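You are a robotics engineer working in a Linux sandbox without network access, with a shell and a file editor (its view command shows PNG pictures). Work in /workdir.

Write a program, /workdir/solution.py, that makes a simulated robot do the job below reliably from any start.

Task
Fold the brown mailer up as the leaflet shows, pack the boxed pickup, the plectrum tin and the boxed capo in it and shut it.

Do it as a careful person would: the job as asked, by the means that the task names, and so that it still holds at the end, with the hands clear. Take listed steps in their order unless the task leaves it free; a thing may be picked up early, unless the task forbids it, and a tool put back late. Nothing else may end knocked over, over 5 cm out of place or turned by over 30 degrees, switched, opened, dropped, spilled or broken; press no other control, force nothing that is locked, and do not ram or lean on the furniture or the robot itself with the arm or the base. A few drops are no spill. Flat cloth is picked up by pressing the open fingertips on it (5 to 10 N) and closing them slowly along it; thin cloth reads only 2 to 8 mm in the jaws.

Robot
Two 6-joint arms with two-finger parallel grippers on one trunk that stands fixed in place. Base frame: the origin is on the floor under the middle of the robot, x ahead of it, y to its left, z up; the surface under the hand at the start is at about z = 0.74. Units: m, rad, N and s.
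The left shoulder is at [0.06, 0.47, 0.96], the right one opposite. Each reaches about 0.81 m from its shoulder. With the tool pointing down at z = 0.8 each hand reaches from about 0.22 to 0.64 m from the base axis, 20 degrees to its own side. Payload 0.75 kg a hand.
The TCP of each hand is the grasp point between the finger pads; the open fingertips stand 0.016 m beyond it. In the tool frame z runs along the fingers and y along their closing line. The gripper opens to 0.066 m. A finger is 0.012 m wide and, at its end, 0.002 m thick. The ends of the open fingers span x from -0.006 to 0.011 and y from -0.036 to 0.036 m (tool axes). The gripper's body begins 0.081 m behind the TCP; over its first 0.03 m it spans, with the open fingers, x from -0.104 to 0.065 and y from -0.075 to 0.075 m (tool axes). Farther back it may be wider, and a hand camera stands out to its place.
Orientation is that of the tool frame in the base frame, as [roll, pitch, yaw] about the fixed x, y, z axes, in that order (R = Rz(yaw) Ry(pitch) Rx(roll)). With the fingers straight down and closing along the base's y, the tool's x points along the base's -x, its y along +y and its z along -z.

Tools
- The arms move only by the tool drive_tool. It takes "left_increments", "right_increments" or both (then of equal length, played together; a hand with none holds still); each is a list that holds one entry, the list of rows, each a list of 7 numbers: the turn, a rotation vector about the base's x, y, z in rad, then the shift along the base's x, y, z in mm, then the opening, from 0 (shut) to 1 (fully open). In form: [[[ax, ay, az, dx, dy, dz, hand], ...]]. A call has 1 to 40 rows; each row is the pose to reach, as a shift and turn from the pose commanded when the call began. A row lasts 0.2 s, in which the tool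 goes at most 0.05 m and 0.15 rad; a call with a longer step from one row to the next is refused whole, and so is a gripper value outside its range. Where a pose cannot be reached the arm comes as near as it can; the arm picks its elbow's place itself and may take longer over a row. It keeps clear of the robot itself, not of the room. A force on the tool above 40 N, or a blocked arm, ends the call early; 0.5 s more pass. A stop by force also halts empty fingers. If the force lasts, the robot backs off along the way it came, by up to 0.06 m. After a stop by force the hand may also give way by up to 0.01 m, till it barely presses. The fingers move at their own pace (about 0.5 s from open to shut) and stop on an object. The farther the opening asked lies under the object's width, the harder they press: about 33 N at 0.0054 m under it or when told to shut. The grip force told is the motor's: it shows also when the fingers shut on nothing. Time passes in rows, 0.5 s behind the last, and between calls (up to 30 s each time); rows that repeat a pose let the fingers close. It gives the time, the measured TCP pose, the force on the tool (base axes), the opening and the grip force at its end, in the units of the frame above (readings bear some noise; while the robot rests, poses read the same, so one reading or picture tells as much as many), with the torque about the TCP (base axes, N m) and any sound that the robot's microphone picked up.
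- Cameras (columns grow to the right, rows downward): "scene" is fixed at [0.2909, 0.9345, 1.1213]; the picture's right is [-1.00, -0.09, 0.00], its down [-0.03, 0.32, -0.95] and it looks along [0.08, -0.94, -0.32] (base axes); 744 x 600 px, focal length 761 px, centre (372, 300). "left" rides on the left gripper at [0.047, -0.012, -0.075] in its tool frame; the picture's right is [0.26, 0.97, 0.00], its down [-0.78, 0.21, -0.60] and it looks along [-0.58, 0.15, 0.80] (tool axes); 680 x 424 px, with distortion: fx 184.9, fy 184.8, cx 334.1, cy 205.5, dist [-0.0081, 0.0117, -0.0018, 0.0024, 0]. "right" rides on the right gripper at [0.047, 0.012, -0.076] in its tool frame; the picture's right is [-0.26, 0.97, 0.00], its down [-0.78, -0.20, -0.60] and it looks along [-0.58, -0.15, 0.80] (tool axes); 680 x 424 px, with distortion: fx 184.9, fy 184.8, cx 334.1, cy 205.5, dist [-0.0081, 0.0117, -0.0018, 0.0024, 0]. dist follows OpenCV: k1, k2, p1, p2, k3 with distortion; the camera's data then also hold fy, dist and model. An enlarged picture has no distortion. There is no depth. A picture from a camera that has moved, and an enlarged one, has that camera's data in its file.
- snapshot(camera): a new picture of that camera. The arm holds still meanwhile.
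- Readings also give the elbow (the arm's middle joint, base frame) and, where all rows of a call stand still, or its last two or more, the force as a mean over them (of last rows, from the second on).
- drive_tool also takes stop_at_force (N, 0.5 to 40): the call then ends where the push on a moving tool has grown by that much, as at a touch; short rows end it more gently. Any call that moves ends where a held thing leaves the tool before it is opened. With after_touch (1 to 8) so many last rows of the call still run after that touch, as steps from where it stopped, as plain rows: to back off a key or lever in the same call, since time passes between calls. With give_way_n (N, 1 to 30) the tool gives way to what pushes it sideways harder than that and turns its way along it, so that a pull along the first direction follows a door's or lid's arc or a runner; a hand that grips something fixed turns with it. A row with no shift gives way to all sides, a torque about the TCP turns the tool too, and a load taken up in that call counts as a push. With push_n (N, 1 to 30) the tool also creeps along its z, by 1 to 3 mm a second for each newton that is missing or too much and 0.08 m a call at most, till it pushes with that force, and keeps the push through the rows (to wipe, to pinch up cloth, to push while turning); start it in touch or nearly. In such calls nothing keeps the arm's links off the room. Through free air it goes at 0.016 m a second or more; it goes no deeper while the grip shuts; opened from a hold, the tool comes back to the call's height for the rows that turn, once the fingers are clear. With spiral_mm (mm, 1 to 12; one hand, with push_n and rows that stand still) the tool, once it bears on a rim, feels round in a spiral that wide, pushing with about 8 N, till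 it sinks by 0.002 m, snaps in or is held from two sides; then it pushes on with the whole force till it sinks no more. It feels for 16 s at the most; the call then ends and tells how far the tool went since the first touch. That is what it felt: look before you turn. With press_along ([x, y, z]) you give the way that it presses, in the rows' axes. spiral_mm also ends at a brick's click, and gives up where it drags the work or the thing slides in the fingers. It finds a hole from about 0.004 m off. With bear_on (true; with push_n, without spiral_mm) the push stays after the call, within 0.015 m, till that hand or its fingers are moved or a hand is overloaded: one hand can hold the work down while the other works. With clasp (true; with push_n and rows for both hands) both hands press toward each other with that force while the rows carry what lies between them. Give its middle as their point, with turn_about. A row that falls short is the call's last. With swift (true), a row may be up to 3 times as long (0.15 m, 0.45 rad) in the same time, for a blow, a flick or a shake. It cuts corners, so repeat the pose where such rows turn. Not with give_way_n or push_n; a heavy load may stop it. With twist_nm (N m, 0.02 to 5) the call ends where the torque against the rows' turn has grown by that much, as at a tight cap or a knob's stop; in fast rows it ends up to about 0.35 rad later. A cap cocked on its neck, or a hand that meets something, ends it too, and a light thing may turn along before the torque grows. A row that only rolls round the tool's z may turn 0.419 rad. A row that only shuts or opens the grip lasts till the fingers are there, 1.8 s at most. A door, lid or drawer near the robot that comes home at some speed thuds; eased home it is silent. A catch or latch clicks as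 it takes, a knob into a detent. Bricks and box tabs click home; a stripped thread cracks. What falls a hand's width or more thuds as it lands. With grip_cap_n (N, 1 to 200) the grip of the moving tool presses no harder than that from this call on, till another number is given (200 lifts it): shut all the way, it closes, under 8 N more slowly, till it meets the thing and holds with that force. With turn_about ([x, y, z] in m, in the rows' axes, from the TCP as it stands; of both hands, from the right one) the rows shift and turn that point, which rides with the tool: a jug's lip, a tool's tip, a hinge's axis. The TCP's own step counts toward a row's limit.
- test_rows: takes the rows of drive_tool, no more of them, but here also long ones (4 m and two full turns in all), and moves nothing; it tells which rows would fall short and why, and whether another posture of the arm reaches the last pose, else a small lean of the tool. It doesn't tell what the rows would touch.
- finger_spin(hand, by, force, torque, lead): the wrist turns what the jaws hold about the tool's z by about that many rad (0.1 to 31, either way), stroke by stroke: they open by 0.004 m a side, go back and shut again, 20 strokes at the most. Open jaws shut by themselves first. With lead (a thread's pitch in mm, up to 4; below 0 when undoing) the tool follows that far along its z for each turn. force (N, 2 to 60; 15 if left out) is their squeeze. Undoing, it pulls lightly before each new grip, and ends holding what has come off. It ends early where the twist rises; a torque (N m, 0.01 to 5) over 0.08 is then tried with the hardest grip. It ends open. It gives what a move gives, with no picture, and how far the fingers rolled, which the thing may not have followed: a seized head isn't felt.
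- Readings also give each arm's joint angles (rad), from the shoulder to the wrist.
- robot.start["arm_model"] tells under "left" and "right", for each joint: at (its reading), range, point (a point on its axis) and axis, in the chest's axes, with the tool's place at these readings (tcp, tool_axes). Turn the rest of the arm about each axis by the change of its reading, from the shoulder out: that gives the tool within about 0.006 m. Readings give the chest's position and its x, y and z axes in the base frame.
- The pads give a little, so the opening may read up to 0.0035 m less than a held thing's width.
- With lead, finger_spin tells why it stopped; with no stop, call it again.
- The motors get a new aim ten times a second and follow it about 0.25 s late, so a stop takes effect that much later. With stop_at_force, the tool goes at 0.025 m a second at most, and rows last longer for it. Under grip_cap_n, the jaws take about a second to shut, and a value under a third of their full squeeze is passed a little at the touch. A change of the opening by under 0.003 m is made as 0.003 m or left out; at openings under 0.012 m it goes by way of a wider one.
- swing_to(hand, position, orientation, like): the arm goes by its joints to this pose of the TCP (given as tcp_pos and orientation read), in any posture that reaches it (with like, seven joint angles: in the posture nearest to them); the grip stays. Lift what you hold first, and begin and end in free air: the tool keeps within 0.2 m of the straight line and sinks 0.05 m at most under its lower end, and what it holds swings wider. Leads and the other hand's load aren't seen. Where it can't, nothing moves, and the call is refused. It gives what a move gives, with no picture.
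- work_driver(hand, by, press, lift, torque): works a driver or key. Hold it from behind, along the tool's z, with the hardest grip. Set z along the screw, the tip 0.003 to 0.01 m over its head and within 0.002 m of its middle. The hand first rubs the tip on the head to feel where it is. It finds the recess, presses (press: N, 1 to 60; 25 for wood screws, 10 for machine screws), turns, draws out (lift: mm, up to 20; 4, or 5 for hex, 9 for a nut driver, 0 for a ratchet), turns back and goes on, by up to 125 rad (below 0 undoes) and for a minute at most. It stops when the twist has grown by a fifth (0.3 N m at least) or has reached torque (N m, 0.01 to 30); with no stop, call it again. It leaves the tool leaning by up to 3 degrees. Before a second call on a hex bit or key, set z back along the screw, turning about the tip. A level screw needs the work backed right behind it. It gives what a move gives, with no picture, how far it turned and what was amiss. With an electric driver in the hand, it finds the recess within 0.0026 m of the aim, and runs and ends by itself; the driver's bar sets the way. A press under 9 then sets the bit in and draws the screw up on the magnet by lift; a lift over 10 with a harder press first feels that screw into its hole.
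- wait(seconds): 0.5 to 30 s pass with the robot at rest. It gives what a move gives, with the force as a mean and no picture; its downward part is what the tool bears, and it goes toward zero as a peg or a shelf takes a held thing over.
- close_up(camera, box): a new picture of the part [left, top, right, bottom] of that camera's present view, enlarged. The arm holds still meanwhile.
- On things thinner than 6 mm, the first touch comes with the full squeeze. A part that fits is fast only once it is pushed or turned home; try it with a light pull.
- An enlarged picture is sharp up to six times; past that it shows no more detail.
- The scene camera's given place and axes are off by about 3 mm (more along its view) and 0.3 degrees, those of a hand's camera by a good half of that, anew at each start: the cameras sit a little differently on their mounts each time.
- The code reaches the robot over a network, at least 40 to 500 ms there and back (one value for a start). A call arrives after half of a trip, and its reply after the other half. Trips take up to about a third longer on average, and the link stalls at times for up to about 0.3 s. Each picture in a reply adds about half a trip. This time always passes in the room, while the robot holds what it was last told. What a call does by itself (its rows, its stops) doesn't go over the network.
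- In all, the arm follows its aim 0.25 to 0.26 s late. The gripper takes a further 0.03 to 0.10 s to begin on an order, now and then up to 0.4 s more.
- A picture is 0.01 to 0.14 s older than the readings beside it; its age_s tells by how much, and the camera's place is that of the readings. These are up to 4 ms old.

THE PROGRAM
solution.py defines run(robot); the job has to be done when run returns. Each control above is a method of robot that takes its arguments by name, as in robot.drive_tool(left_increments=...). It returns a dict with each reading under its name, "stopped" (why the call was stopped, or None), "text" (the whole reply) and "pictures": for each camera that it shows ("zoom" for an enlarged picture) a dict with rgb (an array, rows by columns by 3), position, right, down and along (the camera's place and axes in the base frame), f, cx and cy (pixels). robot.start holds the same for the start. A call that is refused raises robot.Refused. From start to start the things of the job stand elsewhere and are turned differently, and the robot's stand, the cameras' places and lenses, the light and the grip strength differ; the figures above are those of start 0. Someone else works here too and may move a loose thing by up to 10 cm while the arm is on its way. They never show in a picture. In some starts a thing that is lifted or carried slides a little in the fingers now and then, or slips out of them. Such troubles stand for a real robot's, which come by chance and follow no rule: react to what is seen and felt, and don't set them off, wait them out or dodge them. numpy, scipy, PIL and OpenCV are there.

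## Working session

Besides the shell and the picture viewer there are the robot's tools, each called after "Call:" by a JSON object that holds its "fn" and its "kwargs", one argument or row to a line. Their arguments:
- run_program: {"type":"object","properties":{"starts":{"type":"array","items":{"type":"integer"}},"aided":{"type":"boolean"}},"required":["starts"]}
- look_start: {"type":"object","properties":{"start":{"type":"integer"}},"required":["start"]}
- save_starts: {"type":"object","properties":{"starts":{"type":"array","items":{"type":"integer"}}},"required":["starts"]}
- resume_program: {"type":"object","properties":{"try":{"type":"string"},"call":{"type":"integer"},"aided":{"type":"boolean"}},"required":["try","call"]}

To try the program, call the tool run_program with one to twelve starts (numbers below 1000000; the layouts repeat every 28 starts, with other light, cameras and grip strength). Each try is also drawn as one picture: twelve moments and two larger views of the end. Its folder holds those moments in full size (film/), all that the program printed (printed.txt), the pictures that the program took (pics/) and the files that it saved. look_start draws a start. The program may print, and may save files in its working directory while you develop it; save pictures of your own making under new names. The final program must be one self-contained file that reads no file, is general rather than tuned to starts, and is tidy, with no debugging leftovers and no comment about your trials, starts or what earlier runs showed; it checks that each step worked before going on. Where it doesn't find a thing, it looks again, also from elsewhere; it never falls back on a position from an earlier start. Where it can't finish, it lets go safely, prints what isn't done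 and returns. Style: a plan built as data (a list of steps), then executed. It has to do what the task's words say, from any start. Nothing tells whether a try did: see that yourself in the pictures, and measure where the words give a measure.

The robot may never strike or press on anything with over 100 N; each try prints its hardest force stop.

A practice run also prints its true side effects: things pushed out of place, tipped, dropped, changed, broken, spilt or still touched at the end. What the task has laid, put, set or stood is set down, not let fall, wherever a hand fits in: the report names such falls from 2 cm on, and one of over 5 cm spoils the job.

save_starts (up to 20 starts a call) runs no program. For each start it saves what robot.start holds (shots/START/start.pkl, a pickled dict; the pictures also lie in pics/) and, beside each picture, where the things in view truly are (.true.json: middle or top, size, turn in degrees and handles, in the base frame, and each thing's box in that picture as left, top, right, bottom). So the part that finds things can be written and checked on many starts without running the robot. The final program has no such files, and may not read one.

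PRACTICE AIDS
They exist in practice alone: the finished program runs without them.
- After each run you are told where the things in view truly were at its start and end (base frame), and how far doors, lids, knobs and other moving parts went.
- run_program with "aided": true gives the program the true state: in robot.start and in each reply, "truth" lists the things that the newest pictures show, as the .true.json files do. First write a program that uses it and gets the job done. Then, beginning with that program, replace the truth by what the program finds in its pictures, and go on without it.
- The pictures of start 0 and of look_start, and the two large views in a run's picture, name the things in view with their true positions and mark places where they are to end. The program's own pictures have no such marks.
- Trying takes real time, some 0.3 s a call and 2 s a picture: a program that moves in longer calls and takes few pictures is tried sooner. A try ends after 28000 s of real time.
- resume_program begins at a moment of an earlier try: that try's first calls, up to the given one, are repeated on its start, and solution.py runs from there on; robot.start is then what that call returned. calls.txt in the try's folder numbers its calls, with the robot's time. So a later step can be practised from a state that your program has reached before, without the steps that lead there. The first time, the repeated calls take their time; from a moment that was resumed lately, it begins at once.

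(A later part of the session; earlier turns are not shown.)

```bash
cd /workdir; wc src/* dev/*.py dev/*.sh
```

```text
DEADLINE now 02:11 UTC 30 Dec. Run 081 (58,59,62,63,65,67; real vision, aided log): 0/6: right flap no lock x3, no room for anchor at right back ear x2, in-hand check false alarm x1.
   331   1689  13968 src/a_core.py
   101    486   4107 src/b_model.py
   398   2493  20132 src/c_vision.py
   120    775   6120 src/d_room.py
    73    540   4039 src/e_goods.py
   231   1276  11395 src/f_job.py
   214   1124   9694 src/g_stroke.py
   219   1669  12062 src/h_fold.py
   117    881   6230 src/i_pack.py
   461   2261  19318 src/k_plan.py
    48    134   3184 dev/cal.py
    24     77   1622 dev/cal2.py
    20     36   1031 dev/e1.py
    16     29    786 dev/e2.py
    29    105   2033 dev/e3.py
    24     68   1133 dev/e4.py
     4     22    296 dev/ed.py
    28    191   1983 dev/ev.py
    17     76    821 dev/evc.py
    25    112   1462 dev/evg.py
    15     93    703 dev/feas.py
    14     39   1029 dev/fing.py
    16     67    818 dev/flap.py
    21     83   1362 dev/fr.py
    10     33    672 dev/fr2.py
    20     63   1089 dev/ft.py
   245   2049  15851 dev/hook.py
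   155   1296  10291 dev/hook_old9.py
    29     97   1736 dev/kin.py
    25     93   1629 dev/lay.py
    71    269   4059 dev/lib0.py
    21     71   1432 dev/model.py
    11     40    642 dev/mont.py
    10     23    686 dev/mos.py
    11     50    533 dev/names.py
    28    108   1691 dev/obs.py
    44    129   2478 dev/rect.py
    18     58    947 dev/sheet.py
  2532  15266 123095 dev/sol.py
    21     91   1399 dev/t1.py
    32    116   2323 dev/t2.py
    15     58   1030 dev/t3.py
    11     47    650 dev/t4.py
     7     22    360 dev/t5.py
    12     34    600 dev/t6.py
     4     16    202 dev/t7.py
    20     81   1118 dev/t8.py
    18     49    873 dev/top.py
    10     35    646 dev/vd.py
     2     23    159 dev/x.py
    41    151   2916 dev/x_box.py
    40    133   2955 dev/x_ear.py
    50    158   3526 dev/x_ear2.py
    50    195   3829 dev/x_full.py
    45    274   3181 dev/x_law.py
    29    131   2367 dev/x_walls.py
     5     86    534 dev/all.sh
    11     36    397 dev/build.sh
     3     32    203 dev/dry.sh
     3     41    231 dev/p.sh
  6225  35780 321658 total
```

```bash
cd /workdir; cat src/a_core.py src/b_model.py
```

```text
"""Fold the brown mailer, pack the pickup, the tin and the capo, and shut it.

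Lengths are in millimetres, forces in newtons, and angles in degrees except those of joints.
The mailer's own axes are u (towards the lid), v (to the left) and w (up from the table).
"""
import copy
import itertools
import re
from collections import Counter, namedtuple
from contextlib import suppress

import cv2
import numpy as np
from scipy.spatial.distance import cdist
from scipy.spatial.transform import Rotation

TABLE = 740.0
SIDES = {"left": 1, "right": -1}
OTHER = {"left": "right", "right": "left"}
UP = np.array([0.0, 0.0, 1.0])


class Failed(Exception):
    """A step could not be carried out."""


# ------------------------------------------------------------------ geometry

def vec(*numbers):
    return np.array(numbers, float)


def unit(v):
    return np.asarray(v, float) / np.linalg.norm(v)


def sind(a):
    return np.sin(np.radians(a))


def cosd(a):
    return np.cos(np.radians(a))


def rot_x(a):
    c, s = np.cos(a), np.sin(a)
    return np.array([[1, 0, 0], [0, c, -s], [0, s, c]])


def rot_y(a):
    c, s = np.cos(a), np.sin(a)
    return np.array([[c, 0, s], [0, 1, 0], [-s, 0, c]])


def rot_z(a):
    c, s = np.cos(a), np.sin(a)
    return np.array([[c, -s, 0], [s, c, 0], [0, 0, 1]])


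def about_u(degrees):
    return rot_x(np.radians(degrees))


def about_v(degrees):
    return rot_y(np.radians(degrees))


def about_w(degrees):
    return rot_z(np.radians(degrees))


def bearing(v):
    return np.degrees(np.arctan2(v[1], v[0]))


def rot_exp(v):
    return cv2.Rodrigues(np.asarray(v, float))[0]


def rot_log(matrix):
    return Rotation.from_matrix(matrix).as_rotvec()


def attitude(azimuth, lean, closing):
    """Tool axes of a hand that leans towards an azimuth, its jaws closing along another one."""
    z = -vec(cosd(azimuth) * sind(lean), sind(azimuth) * sind(lean), cosd(lean))
    x = unit(np.cross(vec(cosd(closing), sind(closing), 0), z))
    return np.stack([x, np.cross(z, x), z], axis=1)


# ------------------------------------------------------------------ the arms

JAWS = 66.0
FULL_GRIP = 200
TIP = vec(3.5, 0, 16)
STIFFNESS = vec(50, 265, 227, 78, 37, 10.4) * 1e3
SAG = vec(0, 3.0, 1.6, 14, 8, 0) * 1e-6
FRICTION = vec(2.2, 4.0, 4.5, 2.0, 2.5, 2.0) * 1e-3
FRICTION_PER_LOAD = vec(0, 1.2, 0.4, 0, 0, 0) * 1e-6
HAND_IN_LINK = np.array([[0, 0, 1.0], [0, 1, 0], [-1, 0, 0]])
REAL_JOINTS = [0, 1, 3, 4, 5, 6]

# A place for the point between the fingertips, with the opening, the force to press with,
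# the speed (mm/s) on the way there and the seconds to stay.
Way = namedtuple("Way", "pos rot gap force speed stay", defaults=(0.0, np.zeros(3), 45.0, 0.0))
Pose = namedtuple("Pose", "pos rot gap station")


def shoulder_of(name):
    return vec(60, 470 * SIDES[name], 0)


class Arm:
    """Kinematics of one arm, its calibration, and what it has last been told."""

    def __init__(self, name, start):
        model = start["arm_model"][name]
        points = np.array(model["point"]) * 1000
        self.name = name
        self.sign = vec(-1, 1, 1, -1, 1, -1) if name == "left" else np.ones(6)
        self.shoulder = np.array(start["chest position"]) * 1000 + points[1]
        upper = points[3] - points[1]
        self.upper = np.linalg.norm(upper)
        self.fore = np.linalg.norm(points[5] - points[3])
        self.hand = np.linalg.norm(np.array(model["tcp"]) * 1000 - points[5])
        outward = np.cross(model["axis"][1], UP)
        self.crook = np.arctan2(upper @ outward, upper[2]) - model["at"][1]
        self.limits = np.array(model["range"])[REAL_JOINTS].T + [[0.06], [-0.06]]
        self.limits[1, 2] = 2.75  # bent further, the elbow brings the hand too near the robot
        self.offset = np.zeros(6)
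        self.camera_shift, self.white = np.zeros(3), None
        self.bias = np.zeros(6)
        self.sliding = np.zeros(6)
        self.read(start)
        self.way = Way(*self.tip(), JAWS)
        self.halt()

    def halt(self):
        """Take the place where the arm stands as the one that it is aiming at."""
        self.goal, self.sent = self.joints, self.chain(self.joints)[:2]
        self.way = Way(*self.tip(), self.way.gap)

    def read(self, reply):
        self.joints = np.array(reply[self.name + "_joint angles"])[REAL_JOINTS] * self.sign
        self.gap = reply[self.name + "_finger_gap"] * 1000

    def chain(self, q):
        """TCP, tool axes, joint axes and joint points at the joint angles q."""
        waist = rot_z(q[0])
        elbow = self.shoulder + waist @ rot_y(q[1] + self.crook)[:, 2] * self.upper
        fore = waist @ rot_y(q[1] + q[2] - np.pi / 2)
        wrist = elbow + fore[:, 0] * self.fore
        rolled = fore @ rot_x(q[3])
        bent = rolled @ rot_y(q[4])
        rot = bent @ rot_x(q[5]) @ HAND_IN_LINK
        axes = np.array([UP, waist[:, 1], waist[:, 1], fore[:, 0], rolled[:, 1], bent[:, 0]])
        points = np.array([self.shoulder, self.shoulder, elbow, wrist, wrist, wrist])
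        return wrist + rot[:, 2] * self.hand, rot, axes, points

    def tip(self, q=None):
        """True pose of the point between the fingertips at motor angles q (the present ones)."""
        pos, rot = self.chain((self.joints if q is None else q) + self.offset)[:2]
        return pos + rot @ TIP, rot

    def radius(self, pos):
        return np.linalg.norm((pos - self.shoulder)[:2])

    def solve(self, way, bent=1):
        """Motor angles for a way point with the wrist bent one way or the other, or None."""
        reach = way.pos - way.rot @ (TIP + UP * self.hand) - self.shoulder
        radius = np.hypot(reach[0], reach[1])
        cosine = (reach @ reach - self.upper ** 2 - self.fore ** 2) / (2 * self.upper * self.fore)
        if abs(cosine) > 0.992:
            return None
        bend = np.arccos(cosine)
        waist = np.arctan2(reach[1], reach[0])
        lift = (np.arctan2(radius, reach[2]) - self.crook
                - np.arctan2(self.fore * np.sin(bend), self.upper + self.fore * cosine))
        elbow = bend + self.crook
        m = (rot_z(waist) @ rot_y(lift + elbow - np.pi / 2)).T @ way.rot @ HAND_IN_LINK.T
        roll, spin = np.arctan2(bent * vec(m[1, 0], m[0, 1]), bent * vec(-m[2, 0], m[0, 2]))
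        pitch = bent * np.arccos(np.clip(m[0, 0], -1, 1))
        q = vec(waist, lift, elbow, roll, pitch, spin) - self.offset
        within = np.all(q > self.limits[0]) and np.all(q < self.limits[1])
        return q if within and abs(pitch) > 0.15 else None

    def aim(self, q, force):
        """Angles to command so that the soft joints come to rest at q, pressing with force."""
        pos, rot, axes, points = self.chain(q)
        masses = ((7.85, (points[1] + points[2]) / 2, 2), (7.35, (points[2] + points[3]) / 2, 3),
                  (8.8, points[3] + rot @ vec(-8, 0, 85), 6))
        weight = np.zeros(6)
        for newtons, centre, carriers in masses:
            weight[:carriers] -= (newtons * np.cross(axes, centre - points)[:, 2])[:carriers]
        pressing = np.cross(axes, pos + rot @ TIP - points) @ force
        friction = FRICTION + FRICTION_PER_LOAD * np.abs(weight)
        return q + self.bias - SAG * weight + friction * self.sliding + pressing / STIFFNESS

    def cartesian(self, ways, start=None, least=1):
        """Stations (angles, way) a fifth of a second apart on straight lines through ways."""
        stations, (q, last) = [], start or (self.goal, self.way)
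        for way in ways:
            spin = rot_log(way.rot @ last.rot.T)
            count = int(np.ceil(max(np.linalg.norm(way.pos - last.pos) / (way.speed / 5),
                                    np.linalg.norm(spin) / 0.125,
                                    np.linalg.norm(way.force - last.force) / 2.5,
                                    abs(way.gap - last.gap) / (way.speed / 3), least)))
            for t in np.arange(1, count + 1) / count:
                between = Way(last.pos + t * (way.pos - last.pos), rot_exp(t * spin) @ last.rot,
                              last.gap + t * (way.gap - last.gap),
                              last.force + t * (way.force - last.force))
                before, q = q, self.solve(between, np.sign(q[4]))
                if q is None or np.abs(q - before).max() > 1.5:
                    raise Failed(f"the {self.name} hand cannot reach {between.pos.round()}")
                stations.append((q, between))
            stay = max(way.stay, 0.6 * ((way.gap > 0) != (last.gap > 0)))
            stations += stations[-1:] * round(stay * 5)
            last = way
        return stations

    def jointwise(self, postures, gap):
        """Stations on straight lines in joint space through postures."""
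        stations, last = [], self.goal
        for q in postures:
            poses = [self.tip(last + t * (q - last)) for t in np.linspace(0, 1, 7)]
            count = int(np.ceil(max(max(np.linalg.norm(b[0] - a[0]) / 38,
                                        np.linalg.norm(rot_log(b[1] @ a[1].T)) / 0.13)
                                    for a, b in zip(poses, poses[1:])) * 6 + 1e-6))
            count = max(count, int(np.abs(q - last).max() / 0.2) + 1)
            for t in np.arange(1, count + 1) / count:
                between = last + t * (q - last)
                stations.append((between, Way(*self.tip(between), gap)))
            last = q
        return stations

    def commands(self, stations):
        """Poses to send for stations, each within a row's reach of the last."""
        poses, (pos, rot) = [], self.sent
        for index, (q, way) in enumerate(stations):
            self.sliding = np.clip(self.sliding + (q - self.goal) / 0.003, -1, 1)
            self.goal, self.way = q, way
            new_pos, new_rot = self.chain(self.aim(q, way.force))[:2]
            spin = rot_log(new_rot @ rot.T)
            count = int(max(np.linalg.norm(new_pos - pos) / 49, np.linalg.norm(spin) / 0.147)) + 1
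            poses += [Pose(pos + t * (new_pos - pos), rot_exp(t * spin) @ rot, way.gap, index)
                      for t in np.arange(1, count + 1) / count]
            pos, rot = new_pos, new_rot
        return poses


class Rig:
    """Both arms behind the robot's controls."""

    def __init__(self, robot):
        self.robot = robot
        self.arms = {name: Arm(name, robot.start) for name in SIDES}
        self.reply, self.clicks, self.laden = robot.start, 0, False
        self.cap, self.caps = FULL_GRIP, dict.fromkeys(SIDES, FULL_GRIP)

    def take(self, reply):
        self.reply = reply
        self.clicks += (reply.get("heard") or "").count("click")
        for arm in self.arms.values():
            arm.read(reply)

    def swing(self, name, q):
        """Go to a posture by an absolute command, which tells what the arm is aiming at."""
        arm = self.arms[name]
        arm.sliding, arm.bias = np.sign(q - arm.joints), np.zeros(6)
        arm.sent = arm.chain(arm.aim(q, np.zeros(3)))[:2]
        self.take(self.robot.swing_to(
            hand=name, position=(arm.sent[0] / 1000).tolist(),
            orientation=Rotation.from_matrix(arm.sent[1]).as_euler("xyz").tolist(),
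            like=np.insert(q * arm.sign, 2, 0).tolist()))
        arm.goal, arm.way = q, Way(*arm.tip(q), arm.way.gap)

    def send(self, poses):
        """One call with as many poses for each of its hands; returns the row that it stopped in."""
        arguments = {}
        for name, part in poses.items():
            pos, rot = self.arms[name].sent
            if self.caps[name] != self.cap:
                arguments["grip_cap_n"] = self.caps[name] = self.cap
            arguments[name + "_increments"] = [[
                [*rot_log(pose.rot @ rot.T).tolist(), *(pose.pos - pos).tolist(),
                 float(np.clip(pose.gap / JAWS, 0, 1))] for pose in part]]
            self.arms[name].sent = part[-1][:2]
        self.take(self.robot.drive_tool(**arguments))
        stopped = self.reply["stopped"]
        if stopped:
            for name in poses:
                self.arms[name].halt()
            if "left the tool" not in stopped:
                raise Failed(stopped)
            if self.laden:
                self.laden = False
                raise Failed(stopped)
            return int(re.search(r"\d+|$", stopped)[0] or 1)
        return None

    def play(self, stations, rest=1):
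        """Send the stations of one or both arms, then stand still for some rows.

        Where card merely slides out of the jaws, the move is taken up again.
        """
        poses = {name: self.arms[name].commands(part) for name, part in stations.items()}
        total = max(map(len, poses.values())) + rest
        poses = {name: part + part[-1:] * (total - len(part)) for name, part in poses.items()}
        for first in range(0, total, 40):
            row = self.send({name: part[first:first + 40] for name, part in poses.items()})
            if row is not None:
                return self.play({name: stations[name][part[min(first + row, total - 1)].station:]
                                  for name, part in poses.items()}, rest)
        for name in poses:
            if np.abs(self.arms[name].goal - self.arms[name].joints).max() > 0.35:
                self.swing(name, self.arms[name].joints)
                raise Failed(f"the {name} arm did not get where it was sent")

    def follow(self, name, *ways, rest=1):
        self.play({name: self.arms[name].cartesian(ways)}, rest)

    def trim(self, name):
        """With the hand in free air: take out what is left of the joints' tracking error."""
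        arm = self.arms[name]
        if np.abs(arm.goal - arm.joints).max() > 0.1:
            raise Failed(f"something is in the way of the {name} arm")
        if np.linalg.norm(arm.tip()[0] - arm.way.pos) > 1.2:
            goal, way = arm.goal, arm.way
            arm.bias = arm.bias + goal - arm.joints
            arm.goal = arm.joints
            self.play({name: [(goal, way)]})


# ------------------------------------------------------------------ the mailer

CARD = 2.6
Panel = namedtuple("Panel", "parent pivot axis outline")


def make_panels():
    """The die-cut blank: each panel's outline and crease, as it lies flat."""
    def mirrored(points):
        return [(u, -v) for u, v in reversed(points)]

    def whole(half):
        return half + mirrored(half)

    panels = {
        "base": (None, (0, 0), (0, 0), whole([(61.5, 98.2), (-61.5, 98.2)])),
        "front": ("base", (-61.5, 0), (0, 1),
                  whole([(-61.5, 94.8), (-132.2, 94.8), (-132.2, 10.5), (-123, 5)])),
        "back": ("base", (61.5, 0), (0, -1), whole([(132.4, 94.8), (61.5, 94.8)])),
        "lid": ("back", (132.4, 0), (0, -1), whole([(252, 86.8), (132.4, 86.8)])),
        "tuck": ("lid", (252, 0), (0, -1),
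                 whole([(315.9, 60), (313, 71), (305, 79), (294, 81.8), (252, 81.8)])),
    }
    ear = [(65, 94.8), (130, 94.8), (128.2, 126), (114.9, 151.2), (67, 151.2), (65, 147)]
    wing = [(135, 86.8), (245, 86.8), (223.2, 147.7), (185.4, 147.7), (170, 138.5), (157, 127.5),
            (143, 111), (137, 98)]
    for side, s in SIDES.items():
        for name, parent, crease, outline in (
                ("front ear", "front", 94.8, [(-u, v) for u, v in reversed(ear)]),
                ("back ear", "back", 94.8, ear),
                ("wing", "lid", 86.8, wing),
                ("outer", "base", 98.2, [(-63, 98.2), (63, 98.2), (63, 169.4), (-63, 169.4)]),
                ("top", side + " outer", 169.4,
                 [(-59, 169.4), (59, 169.4), (59, 176.3), (-59, 176.3)]),
                ("inner", side + " top", 176.3,
                 [(-59, 176.3), (59, 176.3), (55.7, 243.3), (-55.7, 243.3)])):
            panels[f"{side} {name}"] = (parent, (0, s * crease), (s, 0),
                                        outline if s > 0 else mirrored(outline))
    return {name: Panel(parent, vec(*pivot, 0), vec(*axis, 0), np.array(outline, float))
            for name, (parent, pivot, axis, outline) in panels.items()}


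PANELS = make_panels()
NAMES = list(PANELS)
CREASES = NAMES[1:]


class Mailer(dict):
    """The mailer's place on the table (x, y, yaw) and the angle of each crease."""

    def but(self, changes):
        return Mailer({**self, **changes})

    def moved(self, place, share=1.0):
        """The mailer when it has gone a share of the way to another place."""
        return self.but({key: self[key] + share * (goal - self[key])
                         for key, goal in zip(("x", "y", "yaw"), place)})

    @property
    def place(self):
        return self["x"], self["y"], self["yaw"]

    @property
    def rot(self):
        return rot_z(np.radians(self["yaw"]))

    def point(self, *uvw):
        return vec(self["x"], self["y"], TABLE) + self.rot @ vec(*uvw)

    def local(self, pos):
        return (pos - self.point(0, 0, 0)) @ self.rot

    def frames(self):
        """For each panel, the rotation and shift that carry its flat outline to where it is."""
        frames = {"base": (self.rot, self.point(0, 0, CARD / 2))}
        for name in CREASES:
            panel = PANELS[name]
            rot, pos = frames[panel.parent]
            turned = rot @ rot_exp(panel.axis * np.radians(self[name]))
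            frames[name] = (turned, pos + (rot - turned) @ panel.pivot)
        return (np.array([frames[name][0] for name in NAMES]),
                np.array([frames[name][1] for name in NAMES]))

    def axes(self, name):
        return self.frames()[0][NAMES.index(name)]

    def raised(self):
        """The panels that do not lie on the table."""
        return [name for name in CREASES
                if self.on(name, *PANELS[name].outline.mean(axis=0))[2] > TABLE + 9]

    def on(self, name, u, v, height=0.0):
        """Where the point (u, v) of the flat blank is now, taken as part of a panel."""
        rots, shifts = self.frames()
        return rots[NAMES.index(name)] @ vec(u, v, height) + shifts[NAMES.index(name)]


def flat_mailer(x, y, yaw):
    return Mailer(dict.fromkeys(CREASES, 0.0), x=x, y=y, yaw=yaw)
```

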